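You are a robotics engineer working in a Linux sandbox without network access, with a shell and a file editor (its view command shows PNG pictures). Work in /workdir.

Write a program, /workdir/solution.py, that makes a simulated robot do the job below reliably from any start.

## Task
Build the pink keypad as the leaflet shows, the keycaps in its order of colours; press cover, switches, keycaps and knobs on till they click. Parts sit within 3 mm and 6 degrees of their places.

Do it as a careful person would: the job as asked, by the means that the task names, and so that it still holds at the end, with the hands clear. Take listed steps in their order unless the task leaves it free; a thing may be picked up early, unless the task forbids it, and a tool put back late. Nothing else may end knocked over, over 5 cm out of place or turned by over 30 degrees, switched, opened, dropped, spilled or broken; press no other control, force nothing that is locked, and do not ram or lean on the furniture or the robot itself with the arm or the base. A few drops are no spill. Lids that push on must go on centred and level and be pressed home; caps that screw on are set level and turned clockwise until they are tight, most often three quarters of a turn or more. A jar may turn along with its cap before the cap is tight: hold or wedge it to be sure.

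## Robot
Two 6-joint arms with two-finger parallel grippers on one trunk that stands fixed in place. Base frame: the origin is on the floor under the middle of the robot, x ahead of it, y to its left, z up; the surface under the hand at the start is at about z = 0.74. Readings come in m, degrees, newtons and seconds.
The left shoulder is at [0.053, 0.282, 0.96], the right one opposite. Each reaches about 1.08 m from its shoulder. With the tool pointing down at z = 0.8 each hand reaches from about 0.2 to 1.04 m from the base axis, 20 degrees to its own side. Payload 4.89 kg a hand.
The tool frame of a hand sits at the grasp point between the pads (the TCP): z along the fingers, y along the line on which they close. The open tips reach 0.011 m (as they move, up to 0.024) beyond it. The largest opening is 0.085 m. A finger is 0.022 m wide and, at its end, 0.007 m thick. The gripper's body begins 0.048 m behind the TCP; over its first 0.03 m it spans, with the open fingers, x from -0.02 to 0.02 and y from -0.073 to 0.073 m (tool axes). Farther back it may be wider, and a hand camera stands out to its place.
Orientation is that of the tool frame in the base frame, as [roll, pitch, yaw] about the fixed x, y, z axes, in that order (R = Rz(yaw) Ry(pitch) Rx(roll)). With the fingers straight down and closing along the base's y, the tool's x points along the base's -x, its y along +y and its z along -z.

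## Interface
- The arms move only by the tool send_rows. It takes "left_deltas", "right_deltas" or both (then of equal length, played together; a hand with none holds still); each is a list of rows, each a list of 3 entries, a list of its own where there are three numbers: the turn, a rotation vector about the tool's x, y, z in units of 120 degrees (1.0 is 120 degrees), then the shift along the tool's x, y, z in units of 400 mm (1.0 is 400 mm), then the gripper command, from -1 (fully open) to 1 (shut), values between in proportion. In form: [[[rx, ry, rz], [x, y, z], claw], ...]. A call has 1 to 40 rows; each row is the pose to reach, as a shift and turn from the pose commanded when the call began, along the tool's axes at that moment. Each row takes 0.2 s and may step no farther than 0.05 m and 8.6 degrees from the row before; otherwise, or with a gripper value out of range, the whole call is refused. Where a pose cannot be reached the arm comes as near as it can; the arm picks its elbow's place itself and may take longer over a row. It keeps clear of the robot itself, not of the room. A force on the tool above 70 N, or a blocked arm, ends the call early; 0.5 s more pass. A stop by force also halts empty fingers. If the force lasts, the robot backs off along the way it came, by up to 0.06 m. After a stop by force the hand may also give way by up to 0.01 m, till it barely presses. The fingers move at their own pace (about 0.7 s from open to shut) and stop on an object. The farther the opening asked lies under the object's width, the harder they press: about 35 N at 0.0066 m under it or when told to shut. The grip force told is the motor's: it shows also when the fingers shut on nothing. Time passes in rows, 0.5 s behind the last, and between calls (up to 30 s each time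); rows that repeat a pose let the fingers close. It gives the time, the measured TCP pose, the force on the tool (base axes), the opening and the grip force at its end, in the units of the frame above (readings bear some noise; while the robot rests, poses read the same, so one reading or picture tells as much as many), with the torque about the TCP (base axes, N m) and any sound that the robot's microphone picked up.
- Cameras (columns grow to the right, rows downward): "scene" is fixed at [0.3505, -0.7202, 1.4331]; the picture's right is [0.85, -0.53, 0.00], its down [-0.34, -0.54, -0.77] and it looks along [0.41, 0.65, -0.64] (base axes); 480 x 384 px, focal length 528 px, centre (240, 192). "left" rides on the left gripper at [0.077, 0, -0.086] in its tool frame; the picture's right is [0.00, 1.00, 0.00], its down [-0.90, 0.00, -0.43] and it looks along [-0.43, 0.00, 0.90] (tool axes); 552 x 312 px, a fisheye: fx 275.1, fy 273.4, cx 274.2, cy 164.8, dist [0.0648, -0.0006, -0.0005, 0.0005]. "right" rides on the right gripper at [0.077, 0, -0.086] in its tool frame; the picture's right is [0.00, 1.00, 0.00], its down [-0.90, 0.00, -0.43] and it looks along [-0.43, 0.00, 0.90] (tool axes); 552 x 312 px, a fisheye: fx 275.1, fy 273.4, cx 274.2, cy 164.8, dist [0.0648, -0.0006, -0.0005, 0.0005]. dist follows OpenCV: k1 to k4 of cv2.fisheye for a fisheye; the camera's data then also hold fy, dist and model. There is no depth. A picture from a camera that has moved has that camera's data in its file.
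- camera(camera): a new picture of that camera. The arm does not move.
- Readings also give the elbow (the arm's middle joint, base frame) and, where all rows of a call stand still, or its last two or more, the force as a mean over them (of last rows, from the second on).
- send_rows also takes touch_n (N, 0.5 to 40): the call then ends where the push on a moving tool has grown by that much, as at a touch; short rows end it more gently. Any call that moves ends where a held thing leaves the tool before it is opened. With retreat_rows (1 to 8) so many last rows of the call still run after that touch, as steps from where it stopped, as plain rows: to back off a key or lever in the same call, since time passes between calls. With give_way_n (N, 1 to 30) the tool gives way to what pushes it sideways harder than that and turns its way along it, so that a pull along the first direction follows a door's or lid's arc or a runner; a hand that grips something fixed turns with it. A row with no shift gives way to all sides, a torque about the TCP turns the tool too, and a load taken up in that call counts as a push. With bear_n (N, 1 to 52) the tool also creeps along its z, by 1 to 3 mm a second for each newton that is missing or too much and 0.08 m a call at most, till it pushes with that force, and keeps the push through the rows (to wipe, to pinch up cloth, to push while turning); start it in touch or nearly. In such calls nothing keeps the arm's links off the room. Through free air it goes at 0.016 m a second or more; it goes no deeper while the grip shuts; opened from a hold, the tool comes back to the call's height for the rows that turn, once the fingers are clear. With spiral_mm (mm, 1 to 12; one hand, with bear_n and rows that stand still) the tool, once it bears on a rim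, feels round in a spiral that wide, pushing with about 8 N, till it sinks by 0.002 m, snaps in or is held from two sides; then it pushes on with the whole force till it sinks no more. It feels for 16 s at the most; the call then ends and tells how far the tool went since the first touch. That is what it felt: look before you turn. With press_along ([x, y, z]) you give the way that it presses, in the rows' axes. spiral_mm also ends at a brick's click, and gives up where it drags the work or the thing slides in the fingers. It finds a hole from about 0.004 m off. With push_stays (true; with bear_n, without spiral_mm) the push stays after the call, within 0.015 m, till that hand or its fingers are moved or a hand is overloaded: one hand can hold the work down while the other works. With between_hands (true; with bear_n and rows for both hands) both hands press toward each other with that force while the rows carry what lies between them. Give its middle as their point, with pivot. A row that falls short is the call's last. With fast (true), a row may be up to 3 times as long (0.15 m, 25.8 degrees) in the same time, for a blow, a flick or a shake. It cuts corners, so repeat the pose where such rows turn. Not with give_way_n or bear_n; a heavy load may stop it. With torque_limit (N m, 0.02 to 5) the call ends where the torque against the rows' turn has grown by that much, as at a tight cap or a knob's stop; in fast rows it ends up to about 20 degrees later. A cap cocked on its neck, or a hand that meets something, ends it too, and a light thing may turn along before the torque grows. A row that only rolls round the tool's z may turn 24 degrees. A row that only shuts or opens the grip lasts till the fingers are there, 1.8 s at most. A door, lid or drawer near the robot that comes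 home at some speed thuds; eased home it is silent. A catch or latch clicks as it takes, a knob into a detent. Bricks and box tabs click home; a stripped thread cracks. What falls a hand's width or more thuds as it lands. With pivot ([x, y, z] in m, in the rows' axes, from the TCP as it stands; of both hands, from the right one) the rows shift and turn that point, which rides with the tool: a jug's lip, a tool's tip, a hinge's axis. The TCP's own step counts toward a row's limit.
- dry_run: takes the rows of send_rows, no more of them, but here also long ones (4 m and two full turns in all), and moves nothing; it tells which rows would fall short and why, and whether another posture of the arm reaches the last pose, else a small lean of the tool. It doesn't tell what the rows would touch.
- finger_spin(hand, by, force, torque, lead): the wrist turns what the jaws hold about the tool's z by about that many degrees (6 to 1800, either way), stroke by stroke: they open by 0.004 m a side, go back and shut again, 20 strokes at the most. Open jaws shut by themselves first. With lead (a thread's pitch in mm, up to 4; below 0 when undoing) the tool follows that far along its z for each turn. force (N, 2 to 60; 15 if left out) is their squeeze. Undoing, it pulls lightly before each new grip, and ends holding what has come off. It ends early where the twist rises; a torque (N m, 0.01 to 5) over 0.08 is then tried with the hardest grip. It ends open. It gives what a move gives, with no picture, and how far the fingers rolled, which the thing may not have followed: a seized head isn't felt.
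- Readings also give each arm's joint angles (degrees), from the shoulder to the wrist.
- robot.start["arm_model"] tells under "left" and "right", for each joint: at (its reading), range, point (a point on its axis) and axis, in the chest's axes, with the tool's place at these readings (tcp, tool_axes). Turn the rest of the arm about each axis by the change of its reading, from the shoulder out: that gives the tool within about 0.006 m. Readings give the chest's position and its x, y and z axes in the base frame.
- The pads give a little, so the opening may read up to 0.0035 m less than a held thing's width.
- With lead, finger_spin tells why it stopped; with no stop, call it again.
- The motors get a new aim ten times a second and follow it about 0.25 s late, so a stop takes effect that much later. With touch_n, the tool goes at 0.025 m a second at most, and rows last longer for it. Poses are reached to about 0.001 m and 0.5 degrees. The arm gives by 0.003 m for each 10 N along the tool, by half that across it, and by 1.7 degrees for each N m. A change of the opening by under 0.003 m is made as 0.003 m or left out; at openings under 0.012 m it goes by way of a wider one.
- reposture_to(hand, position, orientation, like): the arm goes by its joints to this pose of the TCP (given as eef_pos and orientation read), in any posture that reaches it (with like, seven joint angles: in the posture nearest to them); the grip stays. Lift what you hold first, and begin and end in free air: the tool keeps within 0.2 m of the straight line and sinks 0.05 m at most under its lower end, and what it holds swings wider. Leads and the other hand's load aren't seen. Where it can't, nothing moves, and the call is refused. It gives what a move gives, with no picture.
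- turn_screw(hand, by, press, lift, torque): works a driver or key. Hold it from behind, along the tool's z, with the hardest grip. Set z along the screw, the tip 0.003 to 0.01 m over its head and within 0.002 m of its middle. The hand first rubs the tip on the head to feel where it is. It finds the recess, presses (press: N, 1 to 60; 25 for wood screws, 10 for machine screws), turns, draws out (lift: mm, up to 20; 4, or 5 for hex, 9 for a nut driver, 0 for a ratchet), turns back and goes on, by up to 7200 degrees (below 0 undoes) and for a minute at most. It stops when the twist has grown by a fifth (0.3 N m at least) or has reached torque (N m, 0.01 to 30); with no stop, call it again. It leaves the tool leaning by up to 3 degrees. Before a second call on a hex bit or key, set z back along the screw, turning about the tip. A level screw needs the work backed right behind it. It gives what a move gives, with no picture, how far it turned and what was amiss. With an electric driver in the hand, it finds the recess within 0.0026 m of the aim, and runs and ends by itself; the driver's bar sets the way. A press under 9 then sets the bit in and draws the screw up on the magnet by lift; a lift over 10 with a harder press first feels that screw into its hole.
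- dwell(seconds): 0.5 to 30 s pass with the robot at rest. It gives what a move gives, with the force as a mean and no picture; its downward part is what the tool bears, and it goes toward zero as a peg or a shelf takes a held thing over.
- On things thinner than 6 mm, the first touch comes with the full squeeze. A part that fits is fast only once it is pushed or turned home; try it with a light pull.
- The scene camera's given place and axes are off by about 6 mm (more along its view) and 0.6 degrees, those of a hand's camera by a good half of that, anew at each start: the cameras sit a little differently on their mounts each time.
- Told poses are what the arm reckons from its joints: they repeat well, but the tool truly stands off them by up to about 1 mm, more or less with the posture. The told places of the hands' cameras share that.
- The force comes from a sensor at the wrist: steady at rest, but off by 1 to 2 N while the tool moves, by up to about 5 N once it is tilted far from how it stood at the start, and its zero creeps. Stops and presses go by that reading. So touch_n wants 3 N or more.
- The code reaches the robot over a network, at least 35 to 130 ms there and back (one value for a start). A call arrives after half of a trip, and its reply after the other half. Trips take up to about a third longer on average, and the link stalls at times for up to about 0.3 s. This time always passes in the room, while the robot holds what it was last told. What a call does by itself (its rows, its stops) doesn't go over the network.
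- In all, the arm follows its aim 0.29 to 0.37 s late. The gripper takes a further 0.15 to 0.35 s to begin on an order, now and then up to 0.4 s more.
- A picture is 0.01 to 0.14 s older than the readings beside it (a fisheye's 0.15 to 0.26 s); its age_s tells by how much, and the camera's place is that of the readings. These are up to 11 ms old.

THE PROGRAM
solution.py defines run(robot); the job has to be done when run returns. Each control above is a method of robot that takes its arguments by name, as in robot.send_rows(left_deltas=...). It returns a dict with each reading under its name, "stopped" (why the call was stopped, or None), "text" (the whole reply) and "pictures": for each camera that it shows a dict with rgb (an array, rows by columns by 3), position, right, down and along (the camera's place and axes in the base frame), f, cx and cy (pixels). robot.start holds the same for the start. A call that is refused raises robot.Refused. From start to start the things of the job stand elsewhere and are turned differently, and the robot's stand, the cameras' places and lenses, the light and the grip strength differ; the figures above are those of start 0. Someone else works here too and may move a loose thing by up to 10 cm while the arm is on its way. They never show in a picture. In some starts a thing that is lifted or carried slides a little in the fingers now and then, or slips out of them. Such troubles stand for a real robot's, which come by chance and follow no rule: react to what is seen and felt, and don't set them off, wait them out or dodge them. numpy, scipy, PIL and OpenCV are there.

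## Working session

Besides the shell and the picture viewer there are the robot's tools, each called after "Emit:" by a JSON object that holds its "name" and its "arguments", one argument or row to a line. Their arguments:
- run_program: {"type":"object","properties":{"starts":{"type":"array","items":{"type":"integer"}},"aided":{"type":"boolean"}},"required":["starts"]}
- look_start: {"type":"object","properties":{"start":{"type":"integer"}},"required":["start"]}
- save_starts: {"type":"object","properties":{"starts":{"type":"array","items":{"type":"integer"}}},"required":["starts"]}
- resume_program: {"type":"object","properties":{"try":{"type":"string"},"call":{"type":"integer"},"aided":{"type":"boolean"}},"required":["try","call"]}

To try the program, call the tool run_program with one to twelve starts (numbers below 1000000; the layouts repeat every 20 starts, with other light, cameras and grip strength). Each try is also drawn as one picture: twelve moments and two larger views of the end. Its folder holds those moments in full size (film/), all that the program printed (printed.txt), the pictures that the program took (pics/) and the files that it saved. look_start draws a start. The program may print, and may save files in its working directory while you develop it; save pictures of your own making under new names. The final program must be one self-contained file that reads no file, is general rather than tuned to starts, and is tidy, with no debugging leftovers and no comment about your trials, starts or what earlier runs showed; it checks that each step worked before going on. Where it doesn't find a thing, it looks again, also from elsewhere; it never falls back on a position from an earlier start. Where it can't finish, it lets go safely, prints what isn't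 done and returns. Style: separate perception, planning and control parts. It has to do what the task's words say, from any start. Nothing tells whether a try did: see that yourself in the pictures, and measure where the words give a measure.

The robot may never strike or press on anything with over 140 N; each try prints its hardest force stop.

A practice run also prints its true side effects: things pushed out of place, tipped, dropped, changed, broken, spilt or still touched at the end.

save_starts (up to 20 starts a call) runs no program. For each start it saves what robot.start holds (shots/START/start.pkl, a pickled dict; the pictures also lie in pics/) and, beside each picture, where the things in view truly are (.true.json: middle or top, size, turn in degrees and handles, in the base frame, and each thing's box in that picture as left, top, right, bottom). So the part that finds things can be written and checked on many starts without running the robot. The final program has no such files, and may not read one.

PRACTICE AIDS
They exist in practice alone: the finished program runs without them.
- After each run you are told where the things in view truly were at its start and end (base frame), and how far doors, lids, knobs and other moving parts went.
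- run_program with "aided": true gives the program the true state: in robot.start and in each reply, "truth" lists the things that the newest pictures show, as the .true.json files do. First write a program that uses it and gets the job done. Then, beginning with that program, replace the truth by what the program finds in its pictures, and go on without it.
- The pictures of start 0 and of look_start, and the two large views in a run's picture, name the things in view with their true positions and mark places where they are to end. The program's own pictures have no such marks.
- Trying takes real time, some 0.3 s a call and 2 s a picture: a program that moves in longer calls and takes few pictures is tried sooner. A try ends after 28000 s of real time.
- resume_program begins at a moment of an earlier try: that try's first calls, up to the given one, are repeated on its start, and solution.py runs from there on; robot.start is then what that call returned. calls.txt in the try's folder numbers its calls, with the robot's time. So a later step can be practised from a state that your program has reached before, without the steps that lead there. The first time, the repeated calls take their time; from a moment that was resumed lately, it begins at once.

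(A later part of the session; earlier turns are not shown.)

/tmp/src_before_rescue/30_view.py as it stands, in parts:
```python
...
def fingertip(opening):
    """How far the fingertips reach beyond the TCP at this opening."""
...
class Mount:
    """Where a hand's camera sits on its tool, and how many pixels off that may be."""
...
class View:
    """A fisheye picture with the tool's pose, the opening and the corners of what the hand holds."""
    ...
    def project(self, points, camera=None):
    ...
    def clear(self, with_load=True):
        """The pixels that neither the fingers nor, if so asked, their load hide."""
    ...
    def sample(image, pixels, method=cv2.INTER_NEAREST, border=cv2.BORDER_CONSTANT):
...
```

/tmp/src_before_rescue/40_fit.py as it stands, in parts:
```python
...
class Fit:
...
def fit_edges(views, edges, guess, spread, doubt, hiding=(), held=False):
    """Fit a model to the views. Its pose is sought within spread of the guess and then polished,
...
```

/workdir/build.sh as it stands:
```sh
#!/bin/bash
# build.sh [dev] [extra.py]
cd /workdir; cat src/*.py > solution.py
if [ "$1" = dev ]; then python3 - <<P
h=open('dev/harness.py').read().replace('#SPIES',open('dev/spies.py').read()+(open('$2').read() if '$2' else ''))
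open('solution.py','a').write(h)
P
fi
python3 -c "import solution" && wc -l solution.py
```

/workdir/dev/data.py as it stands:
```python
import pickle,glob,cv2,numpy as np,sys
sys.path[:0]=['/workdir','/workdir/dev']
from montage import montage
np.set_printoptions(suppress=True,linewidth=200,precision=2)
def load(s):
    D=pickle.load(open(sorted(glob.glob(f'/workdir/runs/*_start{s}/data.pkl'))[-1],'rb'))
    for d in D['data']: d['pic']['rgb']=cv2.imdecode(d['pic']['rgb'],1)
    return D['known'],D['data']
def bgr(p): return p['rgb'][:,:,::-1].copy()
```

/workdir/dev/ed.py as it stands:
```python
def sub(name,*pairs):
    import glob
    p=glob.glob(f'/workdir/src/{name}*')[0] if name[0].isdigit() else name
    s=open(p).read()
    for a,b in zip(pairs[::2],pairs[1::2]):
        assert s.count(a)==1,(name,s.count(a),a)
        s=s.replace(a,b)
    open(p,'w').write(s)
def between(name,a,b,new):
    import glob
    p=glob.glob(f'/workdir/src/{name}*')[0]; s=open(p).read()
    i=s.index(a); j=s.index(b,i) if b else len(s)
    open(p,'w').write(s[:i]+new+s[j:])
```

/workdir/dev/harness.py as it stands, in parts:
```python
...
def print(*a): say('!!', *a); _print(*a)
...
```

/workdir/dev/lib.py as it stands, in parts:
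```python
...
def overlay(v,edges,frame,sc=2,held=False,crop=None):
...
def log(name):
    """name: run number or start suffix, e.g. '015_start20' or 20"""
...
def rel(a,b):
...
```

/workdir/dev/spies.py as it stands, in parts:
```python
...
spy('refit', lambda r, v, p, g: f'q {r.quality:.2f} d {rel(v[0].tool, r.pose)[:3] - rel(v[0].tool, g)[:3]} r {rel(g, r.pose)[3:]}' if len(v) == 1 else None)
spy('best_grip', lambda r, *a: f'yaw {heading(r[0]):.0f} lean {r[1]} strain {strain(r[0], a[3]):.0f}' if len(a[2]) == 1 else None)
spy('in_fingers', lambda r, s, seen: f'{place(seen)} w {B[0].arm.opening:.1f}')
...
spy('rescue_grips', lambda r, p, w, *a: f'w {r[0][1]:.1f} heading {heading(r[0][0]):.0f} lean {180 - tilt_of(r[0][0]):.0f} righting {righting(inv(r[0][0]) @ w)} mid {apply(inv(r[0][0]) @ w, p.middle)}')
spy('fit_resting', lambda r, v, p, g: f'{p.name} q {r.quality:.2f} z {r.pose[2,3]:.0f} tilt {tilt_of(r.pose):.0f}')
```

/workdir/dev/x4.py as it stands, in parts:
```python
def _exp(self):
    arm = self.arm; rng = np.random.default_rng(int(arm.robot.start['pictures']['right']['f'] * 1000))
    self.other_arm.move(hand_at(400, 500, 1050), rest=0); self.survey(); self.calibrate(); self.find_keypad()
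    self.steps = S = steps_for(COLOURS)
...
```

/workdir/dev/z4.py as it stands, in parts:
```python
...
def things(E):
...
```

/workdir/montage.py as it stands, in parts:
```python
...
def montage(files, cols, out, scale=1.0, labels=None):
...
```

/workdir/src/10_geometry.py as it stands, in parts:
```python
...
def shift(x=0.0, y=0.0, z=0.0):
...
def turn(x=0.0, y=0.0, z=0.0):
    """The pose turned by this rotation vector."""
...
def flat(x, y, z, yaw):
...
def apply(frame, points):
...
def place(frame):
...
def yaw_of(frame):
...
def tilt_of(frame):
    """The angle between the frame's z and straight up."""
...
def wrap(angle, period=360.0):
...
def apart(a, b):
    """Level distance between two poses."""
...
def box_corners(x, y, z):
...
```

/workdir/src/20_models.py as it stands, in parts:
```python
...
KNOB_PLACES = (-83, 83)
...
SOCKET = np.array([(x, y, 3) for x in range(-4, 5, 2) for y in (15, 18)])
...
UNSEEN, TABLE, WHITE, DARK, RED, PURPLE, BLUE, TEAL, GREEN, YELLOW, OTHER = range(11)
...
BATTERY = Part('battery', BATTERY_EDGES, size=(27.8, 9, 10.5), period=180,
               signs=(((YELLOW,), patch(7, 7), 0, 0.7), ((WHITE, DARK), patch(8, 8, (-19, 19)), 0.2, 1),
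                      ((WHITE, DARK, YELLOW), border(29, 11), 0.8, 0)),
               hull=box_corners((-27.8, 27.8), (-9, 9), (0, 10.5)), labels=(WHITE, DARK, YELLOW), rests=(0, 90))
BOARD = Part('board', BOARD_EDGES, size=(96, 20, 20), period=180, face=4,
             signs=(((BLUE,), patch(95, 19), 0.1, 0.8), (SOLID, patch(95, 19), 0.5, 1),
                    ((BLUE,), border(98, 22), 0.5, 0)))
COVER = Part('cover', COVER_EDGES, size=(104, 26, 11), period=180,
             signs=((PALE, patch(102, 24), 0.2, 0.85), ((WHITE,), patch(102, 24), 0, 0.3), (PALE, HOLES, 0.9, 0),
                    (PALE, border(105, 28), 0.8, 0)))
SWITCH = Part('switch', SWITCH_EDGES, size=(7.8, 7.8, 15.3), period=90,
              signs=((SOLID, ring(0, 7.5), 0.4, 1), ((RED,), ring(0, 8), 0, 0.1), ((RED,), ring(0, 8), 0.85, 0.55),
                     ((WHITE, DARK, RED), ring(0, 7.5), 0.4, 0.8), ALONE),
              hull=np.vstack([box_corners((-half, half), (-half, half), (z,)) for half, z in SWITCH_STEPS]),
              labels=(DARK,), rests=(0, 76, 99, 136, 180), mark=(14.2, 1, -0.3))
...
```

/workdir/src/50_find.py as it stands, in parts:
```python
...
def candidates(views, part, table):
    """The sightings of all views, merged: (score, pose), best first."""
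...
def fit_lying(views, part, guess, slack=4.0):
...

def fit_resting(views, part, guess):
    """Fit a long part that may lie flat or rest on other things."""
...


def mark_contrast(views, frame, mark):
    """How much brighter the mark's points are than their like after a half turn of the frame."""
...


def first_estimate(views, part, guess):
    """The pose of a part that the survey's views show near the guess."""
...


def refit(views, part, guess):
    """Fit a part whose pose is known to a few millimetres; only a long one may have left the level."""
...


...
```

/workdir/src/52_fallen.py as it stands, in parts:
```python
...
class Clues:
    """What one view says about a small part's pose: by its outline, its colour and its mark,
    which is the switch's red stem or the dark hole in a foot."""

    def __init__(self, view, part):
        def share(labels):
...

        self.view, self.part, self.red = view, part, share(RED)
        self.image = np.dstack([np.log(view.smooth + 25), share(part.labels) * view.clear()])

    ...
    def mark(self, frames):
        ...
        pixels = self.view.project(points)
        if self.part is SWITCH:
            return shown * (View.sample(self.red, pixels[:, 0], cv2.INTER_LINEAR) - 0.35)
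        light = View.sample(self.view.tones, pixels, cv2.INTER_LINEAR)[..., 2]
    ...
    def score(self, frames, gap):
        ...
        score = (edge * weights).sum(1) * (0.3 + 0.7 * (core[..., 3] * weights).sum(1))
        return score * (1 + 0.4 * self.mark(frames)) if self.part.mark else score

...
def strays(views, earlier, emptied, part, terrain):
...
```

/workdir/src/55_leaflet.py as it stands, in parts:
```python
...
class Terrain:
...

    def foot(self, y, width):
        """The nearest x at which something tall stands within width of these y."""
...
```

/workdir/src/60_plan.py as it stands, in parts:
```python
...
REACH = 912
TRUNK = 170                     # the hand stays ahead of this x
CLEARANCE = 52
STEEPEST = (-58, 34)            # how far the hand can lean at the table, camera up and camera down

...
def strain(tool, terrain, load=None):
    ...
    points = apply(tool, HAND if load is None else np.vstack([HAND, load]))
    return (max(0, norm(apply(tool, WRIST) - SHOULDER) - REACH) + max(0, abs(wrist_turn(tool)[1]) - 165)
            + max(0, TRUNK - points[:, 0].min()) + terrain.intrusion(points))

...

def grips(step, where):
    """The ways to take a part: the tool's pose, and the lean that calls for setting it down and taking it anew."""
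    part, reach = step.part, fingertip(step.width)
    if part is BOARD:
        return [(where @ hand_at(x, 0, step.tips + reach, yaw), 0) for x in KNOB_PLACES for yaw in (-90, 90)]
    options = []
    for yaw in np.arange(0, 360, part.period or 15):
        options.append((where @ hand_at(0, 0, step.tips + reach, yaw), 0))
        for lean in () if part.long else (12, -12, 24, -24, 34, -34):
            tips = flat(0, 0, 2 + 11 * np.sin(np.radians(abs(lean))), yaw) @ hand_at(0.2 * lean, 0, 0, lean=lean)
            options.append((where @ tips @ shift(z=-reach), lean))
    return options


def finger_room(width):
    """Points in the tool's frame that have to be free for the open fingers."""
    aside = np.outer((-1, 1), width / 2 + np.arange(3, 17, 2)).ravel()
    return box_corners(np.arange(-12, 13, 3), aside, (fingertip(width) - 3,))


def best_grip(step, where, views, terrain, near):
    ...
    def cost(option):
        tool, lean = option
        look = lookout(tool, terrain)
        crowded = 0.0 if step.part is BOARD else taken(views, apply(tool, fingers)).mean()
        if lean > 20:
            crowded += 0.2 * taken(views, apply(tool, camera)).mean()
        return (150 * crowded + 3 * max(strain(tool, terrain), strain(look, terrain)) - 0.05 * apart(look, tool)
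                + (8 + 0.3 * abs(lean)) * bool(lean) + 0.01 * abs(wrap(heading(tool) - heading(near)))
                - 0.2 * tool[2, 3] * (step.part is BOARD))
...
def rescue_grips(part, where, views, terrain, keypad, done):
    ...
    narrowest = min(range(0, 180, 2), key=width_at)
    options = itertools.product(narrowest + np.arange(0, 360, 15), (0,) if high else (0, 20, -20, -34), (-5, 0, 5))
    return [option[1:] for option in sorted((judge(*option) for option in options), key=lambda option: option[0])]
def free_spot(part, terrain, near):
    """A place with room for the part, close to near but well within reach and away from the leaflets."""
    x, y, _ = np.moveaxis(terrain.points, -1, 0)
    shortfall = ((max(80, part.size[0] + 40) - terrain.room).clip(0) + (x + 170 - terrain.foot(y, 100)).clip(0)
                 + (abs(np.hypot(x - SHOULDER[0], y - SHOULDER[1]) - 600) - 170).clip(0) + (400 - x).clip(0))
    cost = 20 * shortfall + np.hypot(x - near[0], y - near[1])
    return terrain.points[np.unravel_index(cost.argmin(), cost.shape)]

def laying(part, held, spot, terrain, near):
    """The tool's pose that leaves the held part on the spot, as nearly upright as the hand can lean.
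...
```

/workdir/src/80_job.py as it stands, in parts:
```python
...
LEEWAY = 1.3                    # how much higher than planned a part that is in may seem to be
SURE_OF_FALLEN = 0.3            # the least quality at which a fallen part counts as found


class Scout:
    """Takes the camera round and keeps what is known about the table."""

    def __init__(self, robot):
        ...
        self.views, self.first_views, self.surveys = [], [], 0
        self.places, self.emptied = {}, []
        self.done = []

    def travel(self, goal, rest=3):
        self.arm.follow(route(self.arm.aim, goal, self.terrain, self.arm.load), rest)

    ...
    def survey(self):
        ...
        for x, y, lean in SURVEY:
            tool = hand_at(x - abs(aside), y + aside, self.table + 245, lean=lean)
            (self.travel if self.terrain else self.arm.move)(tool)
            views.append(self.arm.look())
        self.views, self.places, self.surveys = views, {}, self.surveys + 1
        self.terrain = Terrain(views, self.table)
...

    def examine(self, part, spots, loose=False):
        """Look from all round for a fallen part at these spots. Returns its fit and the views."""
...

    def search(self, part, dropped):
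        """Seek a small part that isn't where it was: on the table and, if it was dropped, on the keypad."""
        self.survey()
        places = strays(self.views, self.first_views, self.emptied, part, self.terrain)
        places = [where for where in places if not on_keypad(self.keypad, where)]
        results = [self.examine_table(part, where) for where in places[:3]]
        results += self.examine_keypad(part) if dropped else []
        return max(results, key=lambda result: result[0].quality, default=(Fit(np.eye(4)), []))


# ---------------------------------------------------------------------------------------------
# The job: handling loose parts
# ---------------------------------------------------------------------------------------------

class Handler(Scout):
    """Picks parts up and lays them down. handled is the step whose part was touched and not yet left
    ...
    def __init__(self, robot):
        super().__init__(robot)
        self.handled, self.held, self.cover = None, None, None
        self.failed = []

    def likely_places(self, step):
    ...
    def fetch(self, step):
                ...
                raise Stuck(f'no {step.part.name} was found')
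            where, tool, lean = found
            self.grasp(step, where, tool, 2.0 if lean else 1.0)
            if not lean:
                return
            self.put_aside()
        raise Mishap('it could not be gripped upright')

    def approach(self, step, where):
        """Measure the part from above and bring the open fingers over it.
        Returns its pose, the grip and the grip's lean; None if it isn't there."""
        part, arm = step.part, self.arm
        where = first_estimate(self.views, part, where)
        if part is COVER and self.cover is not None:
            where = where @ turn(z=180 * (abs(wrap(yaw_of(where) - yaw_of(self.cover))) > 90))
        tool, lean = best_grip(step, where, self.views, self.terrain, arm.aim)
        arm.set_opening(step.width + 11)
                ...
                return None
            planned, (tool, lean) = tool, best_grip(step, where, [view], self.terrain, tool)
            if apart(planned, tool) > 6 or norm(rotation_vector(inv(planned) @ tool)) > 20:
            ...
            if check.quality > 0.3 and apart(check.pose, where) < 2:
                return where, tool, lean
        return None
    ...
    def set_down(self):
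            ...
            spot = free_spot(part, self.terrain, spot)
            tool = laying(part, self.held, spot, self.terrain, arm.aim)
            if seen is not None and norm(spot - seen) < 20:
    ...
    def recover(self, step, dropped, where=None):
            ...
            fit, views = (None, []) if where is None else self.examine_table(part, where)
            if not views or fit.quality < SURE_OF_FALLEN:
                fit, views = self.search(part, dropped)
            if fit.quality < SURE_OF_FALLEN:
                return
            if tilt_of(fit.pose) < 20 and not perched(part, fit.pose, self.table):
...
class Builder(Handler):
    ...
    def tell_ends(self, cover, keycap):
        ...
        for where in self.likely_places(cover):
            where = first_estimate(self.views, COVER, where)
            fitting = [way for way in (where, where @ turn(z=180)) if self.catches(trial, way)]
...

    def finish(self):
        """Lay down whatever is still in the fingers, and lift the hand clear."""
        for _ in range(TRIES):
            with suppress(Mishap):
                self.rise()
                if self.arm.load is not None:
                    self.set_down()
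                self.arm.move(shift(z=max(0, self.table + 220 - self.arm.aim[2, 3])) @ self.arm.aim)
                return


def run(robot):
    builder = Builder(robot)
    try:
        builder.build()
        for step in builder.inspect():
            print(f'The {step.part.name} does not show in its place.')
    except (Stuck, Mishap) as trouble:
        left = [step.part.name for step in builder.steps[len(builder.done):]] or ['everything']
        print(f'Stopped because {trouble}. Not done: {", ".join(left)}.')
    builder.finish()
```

View /workdir/viz/a.png

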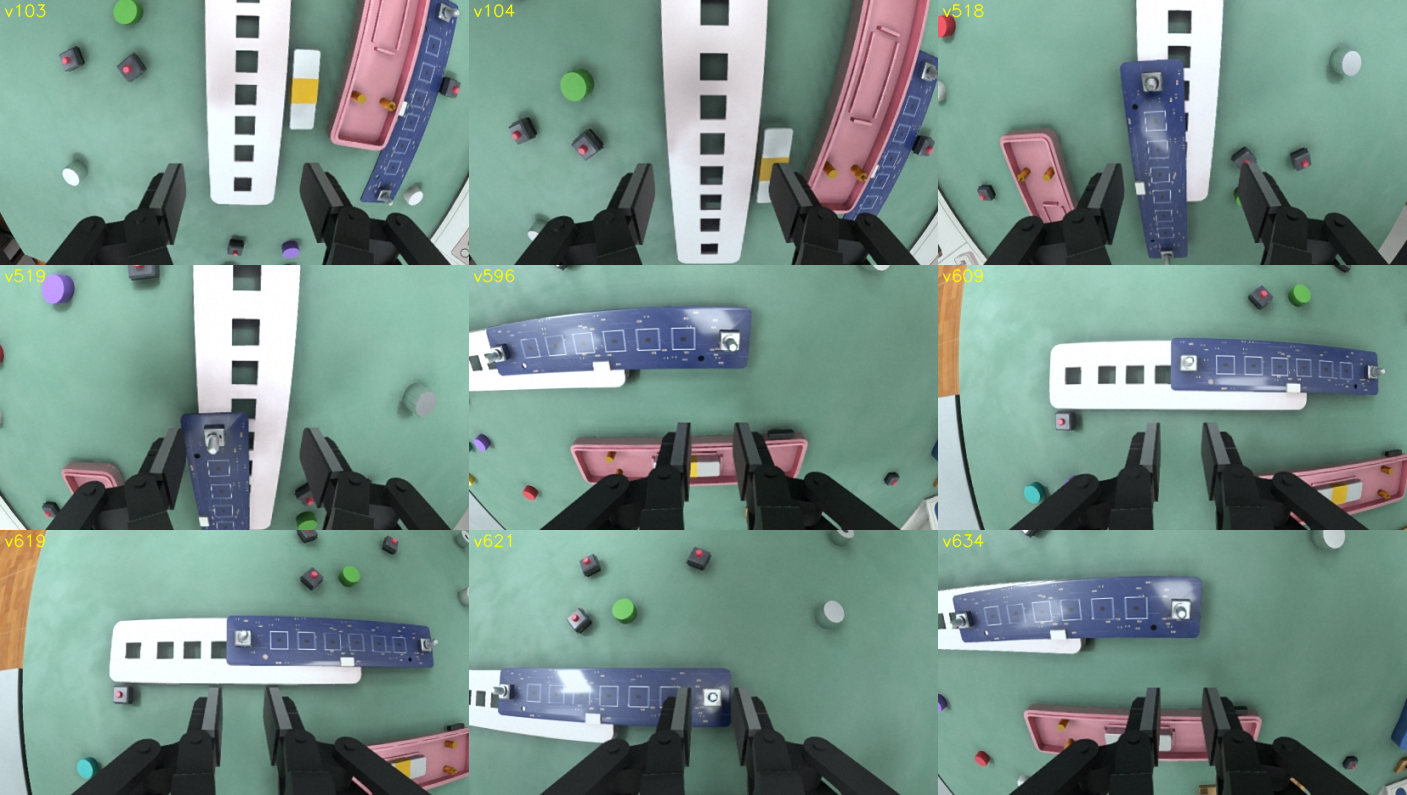

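```bash
cd /workdir/dev; cat > z9.py <<'P'
from lib import *
import os,time
def truth(E,name):
    for e in E[::-1]:
        for t in e['truth'] or []:
            if name in t['name'] and 'keypad' in t['name']: return t
R=[]
for d in sorted(glob.glob('/workdir/runs/02[67]*')):
    n=os.path.basename(d); L,V=log(n); E=L['views']; idx=[i for i,e in enumerate(E) if 'survey' in e['tag']]
    seen=[]
    for k in range(0,len(idx)-8,9):
        s=idx[k:k+9]
        for p in (BOARD,COVER):
            t=truth([E[i] for i in s],p.name)
            if not t or E[s[0]]['done']>(1 if p is BOARD else 2) or (t['name'],t['centre']) in seen: continue
            seen.append((t['name'],t['centre']))
            R.append(dict(run=n,first=s[0],part=p.name,t=t,cam=L['camera'],table=L['table'],views=[dict(pic={**E[i]['pic'],'rgb':cv2.imencode('.png',E[i]['pic']['rgb'])[1]},tool=E[i]['tool'],opening=E[i]['opening']) for i in s]))
pickle.dump(R,open('/tmp/longs.pkl','wb')); print(len(R))
P
python3 z9.py; cat > z10.py <<'P'
from lib import *
import time
R=pickle.load(open('/tmp/longs.pkl','rb')); t0=time.time()
for r in R:
    m=Mount(r['cam'],2); V=[View({**v['pic'],'rgb':cv2.imdecode(v['pic']['rgb'],1)},v['tool'],v['opening'],m) for v in r['views']]
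    p={'board':BOARD,'cover':COVER}[r['part']]; t=r['t']; c=np.array(t['centre'])*1e3
    C=candidates(V,p,r['table'])
    if not C: print(r['run'][-2:],r['first'],p.name,'NO CANDIDATE',t); continue
    g=C[0][1]; w=first_estimate(V,p,g); f=refit(sorted(V,key=lambda v:apart(v.camera,g))[:4],p,w)
    e=apply(w,(0,0,10 if p is BOARD else 5.5))-c
    bad=norm(e)>3.5 or abs(tilt_of(w)-t['tilt'])>3 or abs(wrap(yaw_of(w)-t['yaw'],360 if p is BOARD else 180))>4
    if bad or t['tilt'] or t['foot_top_z'][0]>.741: print('BAD' if bad else 'ok ',r['run'][-2:],r['first'],p.name,'s%.2f g%.0f q%.2f'%(C[0][0],norm(place(g)[:2]-c[:2]),f.quality),e.round(),'tilt %.0f/%d'%(tilt_of(w),t['tilt']),'dyaw %.0f'%wrap(yaw_of(w)-t['yaw']),t['foot_top_z'][0])
print(time.time()-t0)
P
python3 z10.py
```

```text
70
ok  21 0 board s0.83 g3 q0.90 [ 0.  0. -1.] tilt 5/5 dyaw -0 0.74
ok  22 0 board s0.83 g4 q0.91 [-0. -1.  1.] tilt 22/23 dyaw 0 0.74
ok  32 0 board s0.89 g1 q0.93 [-0.  1.  0.] tilt 0/0 dyaw -0 0.751
ok  23 0 board s0.86 g2 q0.89 [-1. -1. -1.] tilt 4/2 dyaw 0 0.74
ok  23 100 board s0.71 g6 q0.74 [-1. -1.  0.] tilt 24/25 dyaw 0 0.74
ok  23 111 cover s0.39 g2 q0.84 [ 1. -1.  0.] tilt 3/3 dyaw 0 0.74
ok  23 262 board s0.83 g1 q0.92 [-0. -1. -1.] tilt 4/4 dyaw 0 0.74
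ok  23 382 cover s0.42 g2 q0.90 [ 1. -1.  0.] tilt 1/1 dyaw 0 0.74
BAD 23 415 cover s0.36 g25 q0.71 [-2. 21. -0.] tilt 1/1 dyaw 0 0.74
ok  23 450 board s0.84 g7 q0.83 [-0. -0. -1.] tilt 4/3 dyaw 0 0.752
ok  23 461 board s0.84 g6 q0.80 [-0. -1. -2.] tilt 5/3 dyaw 0 0.752
ok  23 633 cover s0.57 g0 q0.94 [ 1. -1. -0.] tilt 1/1 dyaw -0 0.74
ok  23 721 cover s0.60 g4 q0.90 [-0. -1. -0.] tilt 1/1 dyaw -0 0.74
ok  23 754 cover s0.67 g0 q0.90 [ 0. -0. -0.] tilt 1/1 dyaw -0 0.74
BAD 23 1028 board s0.36 g191 q0.22 [-185.   74. -196.] tilt 25/6 dyaw -6 0.942
BAD 23 1041 board s0.41 g467 q0.28 [-158. -443. -215.] tilt 16/13 dyaw 6 0.953
BAD 23 1054 board s0.43 g198 q0.18 [-187.   69. -212.] tilt 23/4 dyaw -2 0.95
BAD 23 1067 board s0.38 g205 q0.22 [-181.   75. -213.] tilt 20/6 dyaw 3 0.947
ok  24 90 board s0.89 g3 q0.88 [-0. -2.  1.] tilt 21/20 dyaw 0 0.74
ok  24 101 cover s0.47 g8 q0.87 [-1. -1.  0.] tilt 4/4 dyaw -180 0.74
ok  24 209 cover s0.42 g4 q0.94 [-1. -1.  1.] tilt 4/4 dyaw -180 0.74
ok  24 242 cover s0.41 g5 q0.99 [ 0. -1.  1.] tilt 3/3 dyaw -180 0.74
ok  24 275 cover s0.42 g6 q0.89 [-0. -1.  1.] tilt 3/3 dyaw -180 0.74
ok  24 308 cover s0.40 g4 q0.96 [-1. -2.  1.] tilt 3/3 dyaw -180 0.74
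ok  24 376 board s0.88 g4 q0.79 [-0. -1. -0.] tilt 12/12 dyaw -0 0.74
ok  24 387 cover s0.34 g9 q0.95 [-0. -1.  1.] tilt 17/15 dyaw -180 0.74
BAD 24 471 board s0.73 g29 q0.51 [17. -6.  6.] tilt 20/7 dyaw -180 0.752
BAD 24 482 board s0.77 g29 q0.37 [ 13. -15.  20.] tilt 7/7 dyaw 179 0.752
ok  24 493 cover s0.34 g3 q0.78 [ 0. -1.  0.] tilt 15/14 dyaw -180 0.742
BAD 24 536 board s0.74 g29 q0.56 [12. -2.  1.] tilt 7/7 dyaw -180 0.751
ok  33 126 board s0.84 g2 q0.76 [-1.  0. -0.] tilt 11/12 dyaw 0 0.74
BAD 33 137 cover s0.42 g23 q0.64 [-9. 20. -2.] tilt 16/16 dyaw 1 0.74
ok  33 261 cover s0.46 g3 q0.97 [ 1.  1. -2.] tilt 16/16 dyaw 0 0.74
ok  33 327 cover s0.44 g0 q0.91 [-0.  0. -1.] tilt 16/16 dyaw 0 0.74
ok  33 363 board s0.82 g6 q0.88 [ 0.  1. -1.] tilt 8/8 dyaw 0 0.743
ok  33 363 cover s0.37 g4 q0.77 [ 1.  0. -1.] tilt 10/7 dyaw 1 0.74
ok  33 385 cover s0.35 g4 q0.84 [ 1. -0. -1.] tilt 9/7 dyaw 0 0.74
ok  33 444 board s0.82 g6 q0.84 [ 0.  0. -1.] tilt 8/8 dyaw 1 0.743
ok  33 491 board s0.85 g4 q0.86 [-0. -1. -0.] tilt 5/6 dyaw 0 0.74
ok  33 491 cover s0.42 g4 q0.81 [ 0. -0. -1.] tilt 7/6 dyaw 0 0.74
BAD 33 502 cover s0.21 g536 q0.34 [212. 499.  33.] tilt 8/0 dyaw -127 0.754
ok  35 272 board s0.84 g3 q0.72 [-2. -1.  1.] tilt 11/12 dyaw 0 0.74
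ok  35 509 board s0.75 g4 q0.56 [-2.  1.  1.] tilt 3/0 dyaw 1 0.751
BAD 35 520 board s0.80 g4 q0.64 [ 2. -4. 24.] tilt 22/0 dyaw 1 0.751
BAD 35 622 board s0.87 g17 q0.57 [-2. -6. -1.] tilt 4/0 dyaw 1 0.751
369.20391845703125
```

```bash
cd /workdir/dev; cat > z9.py <<'P'
from lib import *
R=pickle.load(open('/tmp/longs.pkl','rb')); ims=[];lab=[]
for r in R:
    if (r['run'][-2:],r['first'],r['part']) not in (('35',520,'board'),('24',536,'board')): continue
    m=Mount(r['cam'],2); V=[View({**v['pic'],'rgb':cv2.imdecode(v['pic']['rgb'],1)},v['tool'],v['opening'],m) for v in r['views']]
    t=r['t']; c=np.array(t['centre'])*1e3; g=flat(c[0],c[1],c[2]-10,t['yaw']); print(t)
    vs=sorted(V,key=lambda v:apart(v.camera,g))[:4]
    for gg in (g,g@turn(z=180)):
        f=fit_edges(vs,BOARD.edges,gg,(3,3,3,7,7,3),(9,9,9,9,9,9)); print(f.quality,rel(gg,f.pose).round(1),[round(fit_edges([v],BOARD.edges,f.pose,(1,1,1,1,1,1),(1,)*6).quality,2) for v in vs])
    f=fit_edges(vs,BOARD.edges,g,(3,3,3,7,7,3),(9,9,9,9,9,9))
    for v in vs: ims.append(overlay(v,BOARD.edges,f.pose,3,crop=(200,110))); lab.append(r['run'][-2:])
montage(ims,2,'../viz/a.png',1,lab)
P
rm -f ../viz/a.png; python3 z9.py
```

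```text
{'name': 'keypad board', 'centre': [0.727, -0.133, 0.772], 'size': [0.192, 0.04, 0.02], 'yaw': -4.0, 'tilt': 7, 'foot_top_z': [0.751, 0.793]}
0.8338235294117647 [ 1.  -0.3  0.2  4.2 -5.6  0.3] [np.float64(0.9), np.float64(0.91), np.float64(0.91), np.float64(0.82)]
0.7470588235294118 [-0.8  0.3  0.2 -4.2  5.6  0.3] [np.float64(0.78), np.float64(0.8), np.float64(0.76), np.float64(0.78)]
{'name': 'keypad board', 'centre': [0.56, -0.016, 0.761], 'size': [0.192, 0.04, 0.02], 'yaw': -95.0, 'tilt': 0, 'foot_top_z': [0.751, 0.771]}
0.66 [-0.3  0.3 -0.   1.7  0.5  0.7] [0.0, np.float64(0.93), np.float64(0.91), 0.0]
0.5971428571428572 [ 0.3  0.4  0.2  0.4 -0.4  0.3] [0.0, np.float64(0.82), np.float64(0.83), 0.0]
```

View /workdir/viz/a.png

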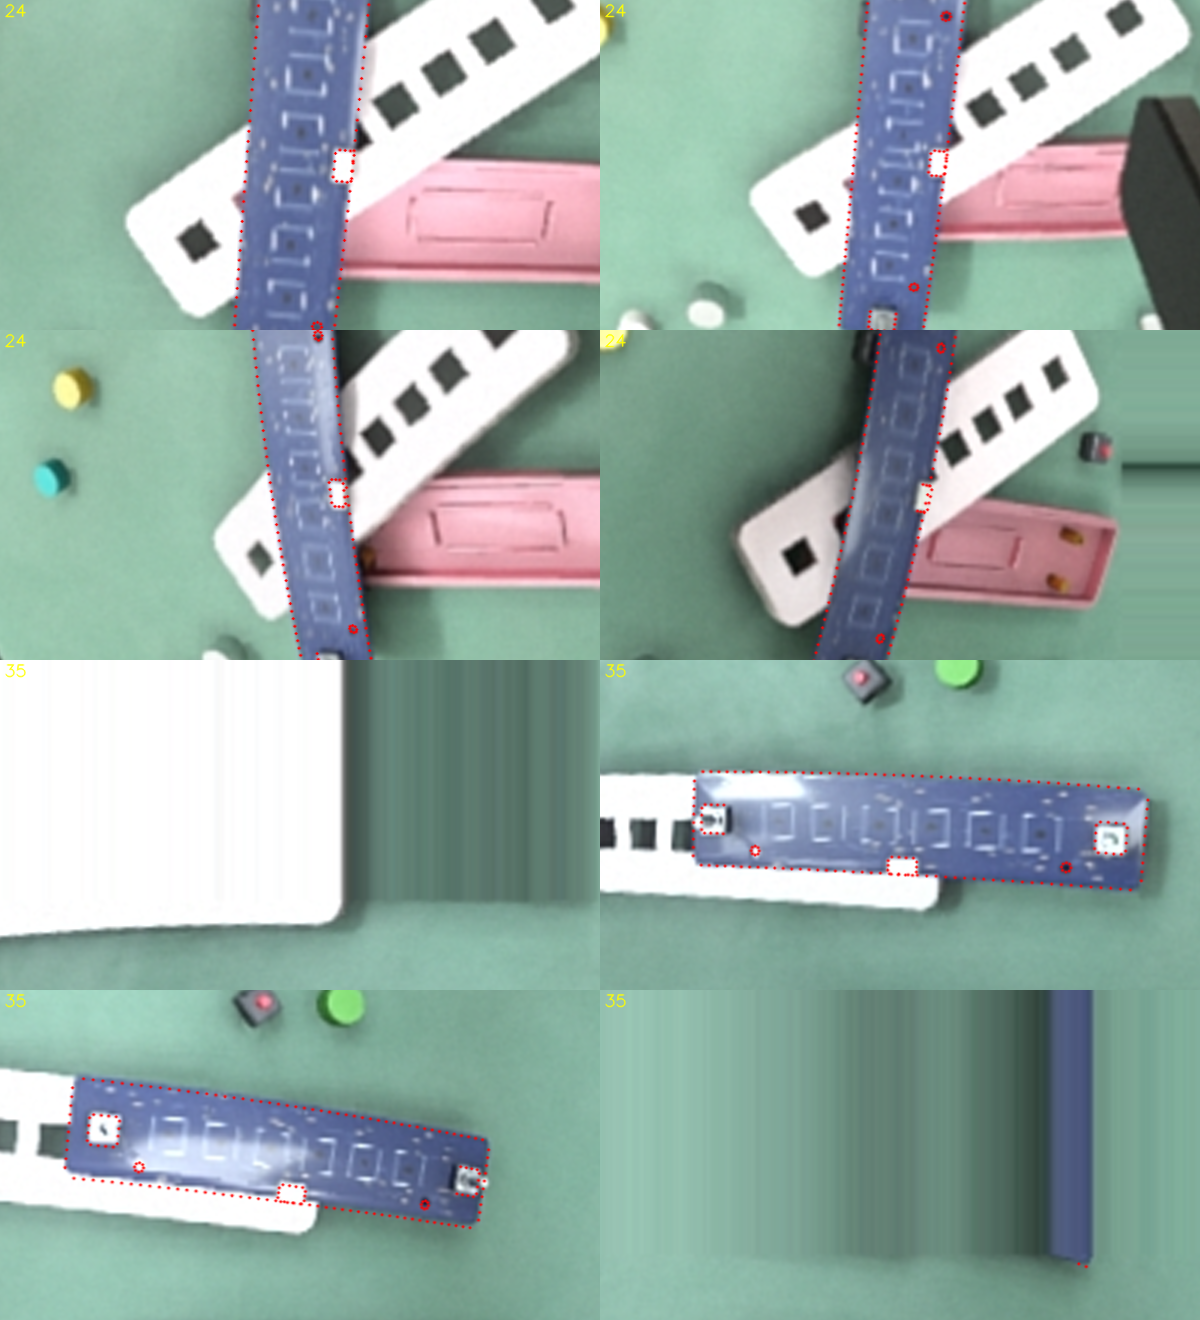

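```bash
cd /workdir/dev; cp -r ../src /tmp/src_v2; cat > /tmp/e.py <<'P'
import sys; sys.path.insert(0,'/workdir/dev')
from ed import *
sub('20',"labels=(WHITE, DARK, YELLOW), rests=(0, 90))","labels=(WHITE, DARK, YELLOW),\n               rests=(0, 90, 180), mark=(10.5, 1, 0.3))")
sub('52',"which is the switch's red stem or the dark hole in a foot.","which is the switch's red stem, the battery's yellow band or the dark hole in a foot.",
 "self.view, self.part, self.red = view, part, share(RED)","self.view, self.part, self.tint = view, part, share(RED if part is SWITCH else YELLOW)",
 "        if self.part is SWITCH:\n            return shown * (View.sample(self.red,","        if self.part in (SWITCH, BATTERY):\n            return shown * (View.sample(self.tint,",
 "return score * (1 + 0.4 * self.mark(frames)) if self.part.mark else score","return score * (1 + 0.4 * self.mark(frames))")
between('50','def fit_resting','def mark_contrast','''def best_views(views, where):
    """The four nearest views, those that show this pose before the others."""
    def remoteness(view):
        shown = view.sample(view.clear(), view.project(place(where)[None]))[0]
        return apart(view.camera, where) + 500 * (not shown)

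    return sorted(views, key=remoteness)[:4]


def fit_resting(views, part, guess, thorough):
    """Fit a long part that lies flat on the table or, if thorough, may rest on other things."""
    views, fits = best_views(views, guess), []
    ways = itertools.product((0, 20, -20), (2, 17), (0, 5, -5, 12, -12), (0, 10, -10, 22, -22))
    for along, height, pitch, roll in ways if thorough else [next(ways)]:
        rise = np.sin(np.radians([abs(pitch), abs(roll)])) @ part.size[:2]
        fits.append(fit_edges(views, part.edges, guess @ shift(along, 0, height + rise) @ turn(roll, pitch),
                              (10, 8, 8, 7, 4, 4), (20, 20, 20, 20, 20, 20)))
        best = max(fits, key=lambda fit: fit.quality)
        if best.quality > 0.9 - 0.003 * len(fits):
            break
    turned = part is BOARD and mark_contrast(views, best.pose, SOCKET) < 0
    return refit(views, part, best.pose @ turn(z=180 * turned))


''')
between('50','def first_estimate','def refit','')
sub('60',"TRUNK = 170                     # the hand stays ahead of this x\n","TRUNK = 170                     # the hand stays ahead of this x\nACROSS = 56                     # and the arm's heading below this, for the trunk's sake\n",
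"""    return (max(0, norm(apply(tool, WRIST) - SHOULDER) - REACH) + max(0, abs(wrist_turn(tool)[1]) - 165)
            + max(0, TRUNK - points[:, 0].min()) + terrain.intrusion(points))""",
"""    pan, twisted = wrist_turn(tool)
    excesses = (norm(apply(tool, WRIST) - SHOULDER) - REACH, 5 * (pan - ACROSS), abs(twisted) - 165,
                TRUNK - points[:, 0].min(), terrain.intrusion(points))
    return sum(max(0, excess) for excess in excesses)""")
between('60','def grips(step','def finger_room','''def grips(step, where):
    """The ways to take a part: the tool's pose, and how makeshift that is. After a leaning or
    off-centre grip the part has to be set down and taken anew."""
    part, reach = step.part, fingertip(step.width)
    if part is BOARD:
        return [(where @ hand_at(x, 0, step.tips + reach, yaw), 0) for x in KNOB_PLACES for yaw in (-90, 90)]
    if part is COVER:
        return [(where @ hand_at(x, 0, step.tips + reach, yaw), 0.4 * abs(x))
                for x in (0, 30, -30, 55, -55) for yaw in (0, 180)]
    options = []
    for yaw in np.arange(0, 360, part.period or 15):
        options.append((where @ hand_at(0, 0, step.tips + reach, yaw), 0))
        for lean in (12, -12, 24, -24, 34, -34):
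            tips = flat(0, 0, 2 + 11 * np.sin(np.radians(abs(lean))), yaw) @ hand_at(0.2 * lean, 0, 0, lean=lean)
            options.append((where @ tips @ shift(z=-reach), 8 + 0.3 * abs(lean)))
    return options


''')
sub('60',"        tool, lean = option\n","        tool, makeshift = option\n",
"        if lean > 20:\n","        if apply(tool, camera)[:, 2].min() < terrain.table + 55:\n",
"+ (8 + 0.3 * abs(lean)) * bool(lean) + 0.01","+ makeshift + 0.01",
"    options = itertools.product(narrowest + np.arange(0, 360, 15), (0,) if high else (0, 20, -20, -34), (-5, 0, 5))",
"    yaws = narrowest + np.arange(0, 360, 90 if part is BATTERY else 15)\n    options = itertools.product(yaws, (0,) if high else (0, 20, -20, -34), (-5, 0, 5))",
"    x, y, _ = np.moveaxis(terrain.points, -1, 0)\n    shortfall = (","    x, y, _ = np.moveaxis(terrain.points, -1, 0)\n    shortfall = (",
"+ (400 - x).clip(0))","+ (400 - x).clip(0)\n                 + (y - 80).clip(0))")
between('60','def laying',None,'''def laying(part, held, width, spot, terrain, near):
    """The tool's pose that leaves the held part on the spot, as nearly upright as the hand can lean.
    A steep lean goes across the arm, which keeps the wrist high."""
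    lean, load = righting(held)[0], apply(held, part.body)
    points = np.vstack([load, box_corners((-11, 11), (0,), (fingertip(width),))])
    footprint = apply(held, box_corners(np.linspace(-1, 1, 11), (-1, 0, 1), (0,)) * part.size)

    def lowered(tool):
        return shift(*spot - (*apply(tool @ held, part.middle)[:2], apply(tool, points)[:, 2].min())) @ tool

    def cost(tool):
        return (3 * strain(tool, terrain, load) + (25 - terrain.room_at(apply(tool, footprint))).clip(0).max()
                + 0.01 * abs(wrap(heading(tool) - heading(near))))

    yaws = wrist_turn(hand_at(*spot))[0] + np.array([-90, 90]) if lean < -35 else heading(near) + np.arange(0, 360, 30)
    return min((lowered(hand_at(0, 0, 0, yaw, lean)) for yaw in yaws), key=cost)
''')
sub('55',"    def foot(self, y, width):",'''    def room_at(self, points):
        return View.sample(self.room, (points - self.points[0, 0])[:, 1::-1] / self.CELL)

    def foot(self, y, width):''')
sub('80',"        self.places, self.emptied = {}, []\n","        self.places, self.emptied, self.failed = {}, [], []\n",
"        self.handled, self.held, self.cover = None, None, None\n        self.failed = []\n","        self.handled, self.held, self.cover = None, None, None\n",
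"SURE_OF_FALLEN = 0.3            # the least quality at which a fallen part counts as found\n","FAINT, CLEAR = 0.3, 0.45        # qualities from which a fallen part counts as maybe and as surely found\n",
'    """Takes the camera round and keeps what is known about the table."""','''    """Takes the camera round and keeps what is known about the table: the places where parts seem to lie,
    those that were emptied, the grips on a fallen part that failed, and the steps that are done."""''',
"    def examine(self, part, spots",'''    def locate(self, part, where):
        """The pose of a part that the survey shows near where. A long one that doesn't
        plainly lie flat is looked at from nearer by."""
        if not part.long:
            fit = fit_lying(self.views, part, where, 6)
            return fit.pose if fit.quality > 0.3 else where
        fit = fit_resting(self.views, part, where, thorough=False)
        if fit.quality < 0.75 or tilt_of(fit.pose) > 3 or perched(part, fit.pose, self.table):
            poses = [tool for tool in overhead(where, self.terrain, self.arm.load) if strain(tool, self.terrain) == 0]
            views = [self.look_from(tool) for tool in poses]
            fit = fit_resting(views if len(views) > 2 else views + self.views, part, where, thorough=True)
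        return fit.pose

    def examine(self, part, spots''',
"where = first_estimate(self.views, part, where)","where = self.locate(part, where)",
"where = first_estimate(self.views, COVER, where)","where = self.locate(COVER, where)",
"            where, tool, lean = found\n            self.grasp(step, where, tool, 2.0 if lean else 1.0)\n            if not lean:","            where, tool, makeshift = found\n            self.grasp(step, where, tool, 2.0 if makeshift else 1.0)\n            if not makeshift:",
"it could not be gripped upright","it could not be gripped squarely",
"the grip and the grip's lean; None","the grip and how makeshift that is; None",
"        tool, lean = best_grip(step, where, self.views","        tool, _ = best_grip(step, where, self.views",
"planned, (tool, lean) = tool","planned, (tool, makeshift) = tool",
"return where, tool, lean","return where, tool, makeshift",
"laying(part, self.held, spot,","laying(part, self.held, arm.opening, spot,",
"if not views or fit.quality < SURE_OF_FALLEN:","if not views or fit.quality < FAINT:",
"            if fit.quality < SURE_OF_FALLEN:\n                return","            if fit.quality < FAINT:\n                return",
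)
between('80','    def search(self','\n\n# ----','''    def search(self, part, dropped):
        """Seek a small part that isn't where it was: on the table and, if it was dropped
        and doesn't clearly show there, on the keypad. Returns its fit and the views."""
        def merit(fit):
            failures = sum(apart(fit.pose, tool) < 25 for tool in self.failed)
            return fit.quality - 0.1 * failures - 0.1 * on_keypad(self.keypad, fit.pose)

        self.survey()
        places = strays(self.views, self.first_views, self.emptied, part, self.terrain)
        places = [where for where in places if not on_keypad(self.keypad, where)]
        results = [(Fit(np.eye(4)), [])] + [self.examine_table(part, where) for where in places[:3]]
        if dropped and max(merit(fit) for fit, _ in results) < CLEAR:
            results += self.examine_keypad(part)
        return max(results, key=lambda result: merit(result[0]))
''')
between('80','    def finish(self)',None,'''    def finish(self):
        """Lay down whatever is still in the fingers, and take the hand well clear."""
        for _ in range(TRIES):
            with suppress(Mishap):
                self.rise()
                if self.arm.load is not None:
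                    self.set_down()
                self.travel(hand_at(500, -250, self.table + 245))
                return


def run(robot):
    builder = Builder(robot)
    try:
        builder.build()
        for step in builder.inspect():
            print(f'The {step.part.name} does not show in its place.')
    except (Stuck, Mishap) as trouble:
        left = [step.part.name for step in builder.steps[len(builder.done):]] if builder.steps else ['everything']
        print(f'Stopped because {trouble}. Not done: {", ".join(left) or "the last look"}.')
    finally:
        builder.finish()
''')
sub('80',"        self.arm.follow(route(self.arm.aim, goal, self.terrain, self.arm.load), rest)",
"        arm = self.arm\n        arm.follow(route(arm.aim, goal, self.terrain, arm.load) if self.terrain else line(arm.aim, goal), rest)",
"""            tool = hand_at(x - abs(aside), y + aside, self.table + 245, lean=lean)
            (self.travel if self.terrain else self.arm.move)(tool)
            views.append(self.arm.look())
""","""            views.append(self.look_from(hand_at(x - abs(aside), y + aside, self.table + 245, lean=lean)))
""")
P
python3 /tmp/e.py; cd ..; sed -i "s/^spy('fit_resting', lambda r, v, p, g:/spy('fit_resting', lambda r, v, p, g, thorough:/; s/tilt {tilt_of(r.pose):.0f}')\$/tilt {tilt_of(r.pose):.0f} {thorough}')/" dev/spies.py; sed -i "s/yaw {heading(r\[0\]):.0f} lean {r\[1\]}/yaw {heading(r[0]):.0f} makeshift {r[1]}/" dev/spies.py; tail -1 dev/spies.py; ./build.sh dev; cd dev; python3 - <<'P'
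from lib import *
for p,h,t,j in (((363.6,158.6,820.2),123.2,-47.5,64),((429.8,205,826.8),133.6,-58,64),((546,-102,776),84.7,0,20),((466.8,-351.6,816.9),-63.6,-49,-26.6)):
    print(wrist_turn(hand_at(*p,h,t)),j)
cam=box_corners((70,85,100),(-25,0,25),(-70,))
for lean in (0,12,24,34):
    tips=flat(0,0,2+11*np.sin(np.radians(lean)),0)@hand_at(.2*lean,0,0,lean=lean); print(lean,apply(tips@shift(z=-fingertip(18)),cam)[:,2].min())
for x,y,l in SURVEY:
    print([round(wrist_turn(hand_at(x-abs(a),y+a,985,lean=l))[0]) for a in (0,35,-35)],end='')
P
```

```text
spy('fit_resting', lambda r, v, p, g, thorough: f'{p.name} q {r.quality:.2f} z {r.pose[2,3]:.0f} tilt {tilt_of(r.pose):.0f} {thorough}')
1847 solution.py
(np.float64(64.07881667411847), np.float64(59.12118332588153)) 64
(np.float64(64.06944137069368), np.float64(69.53055862930631)) 64
(np.float64(19.95951274706111), np.float64(64.74048725293889)) 20
(np.float64(-26.552967975442336), np.float64(-37.047032024557666)) -26.6
0 96.12099788303081
12 75.5600877751776
24 51.78424885108545
34 30.261675202509593
[-9, -5, -14][-7, -4, -10][-6, -3, -9][13, 16, 11][15, 18, 12][19, 24, 16][39, 43, 38][32, 35, 31][30, 33, 29]
```

```bash
cd /workdir; sed -i 's/^ACROSS = 56 /ACROSS = 59 /' src/60_plan.py; ./build.sh dev
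```

```text
1847 solution.py
```

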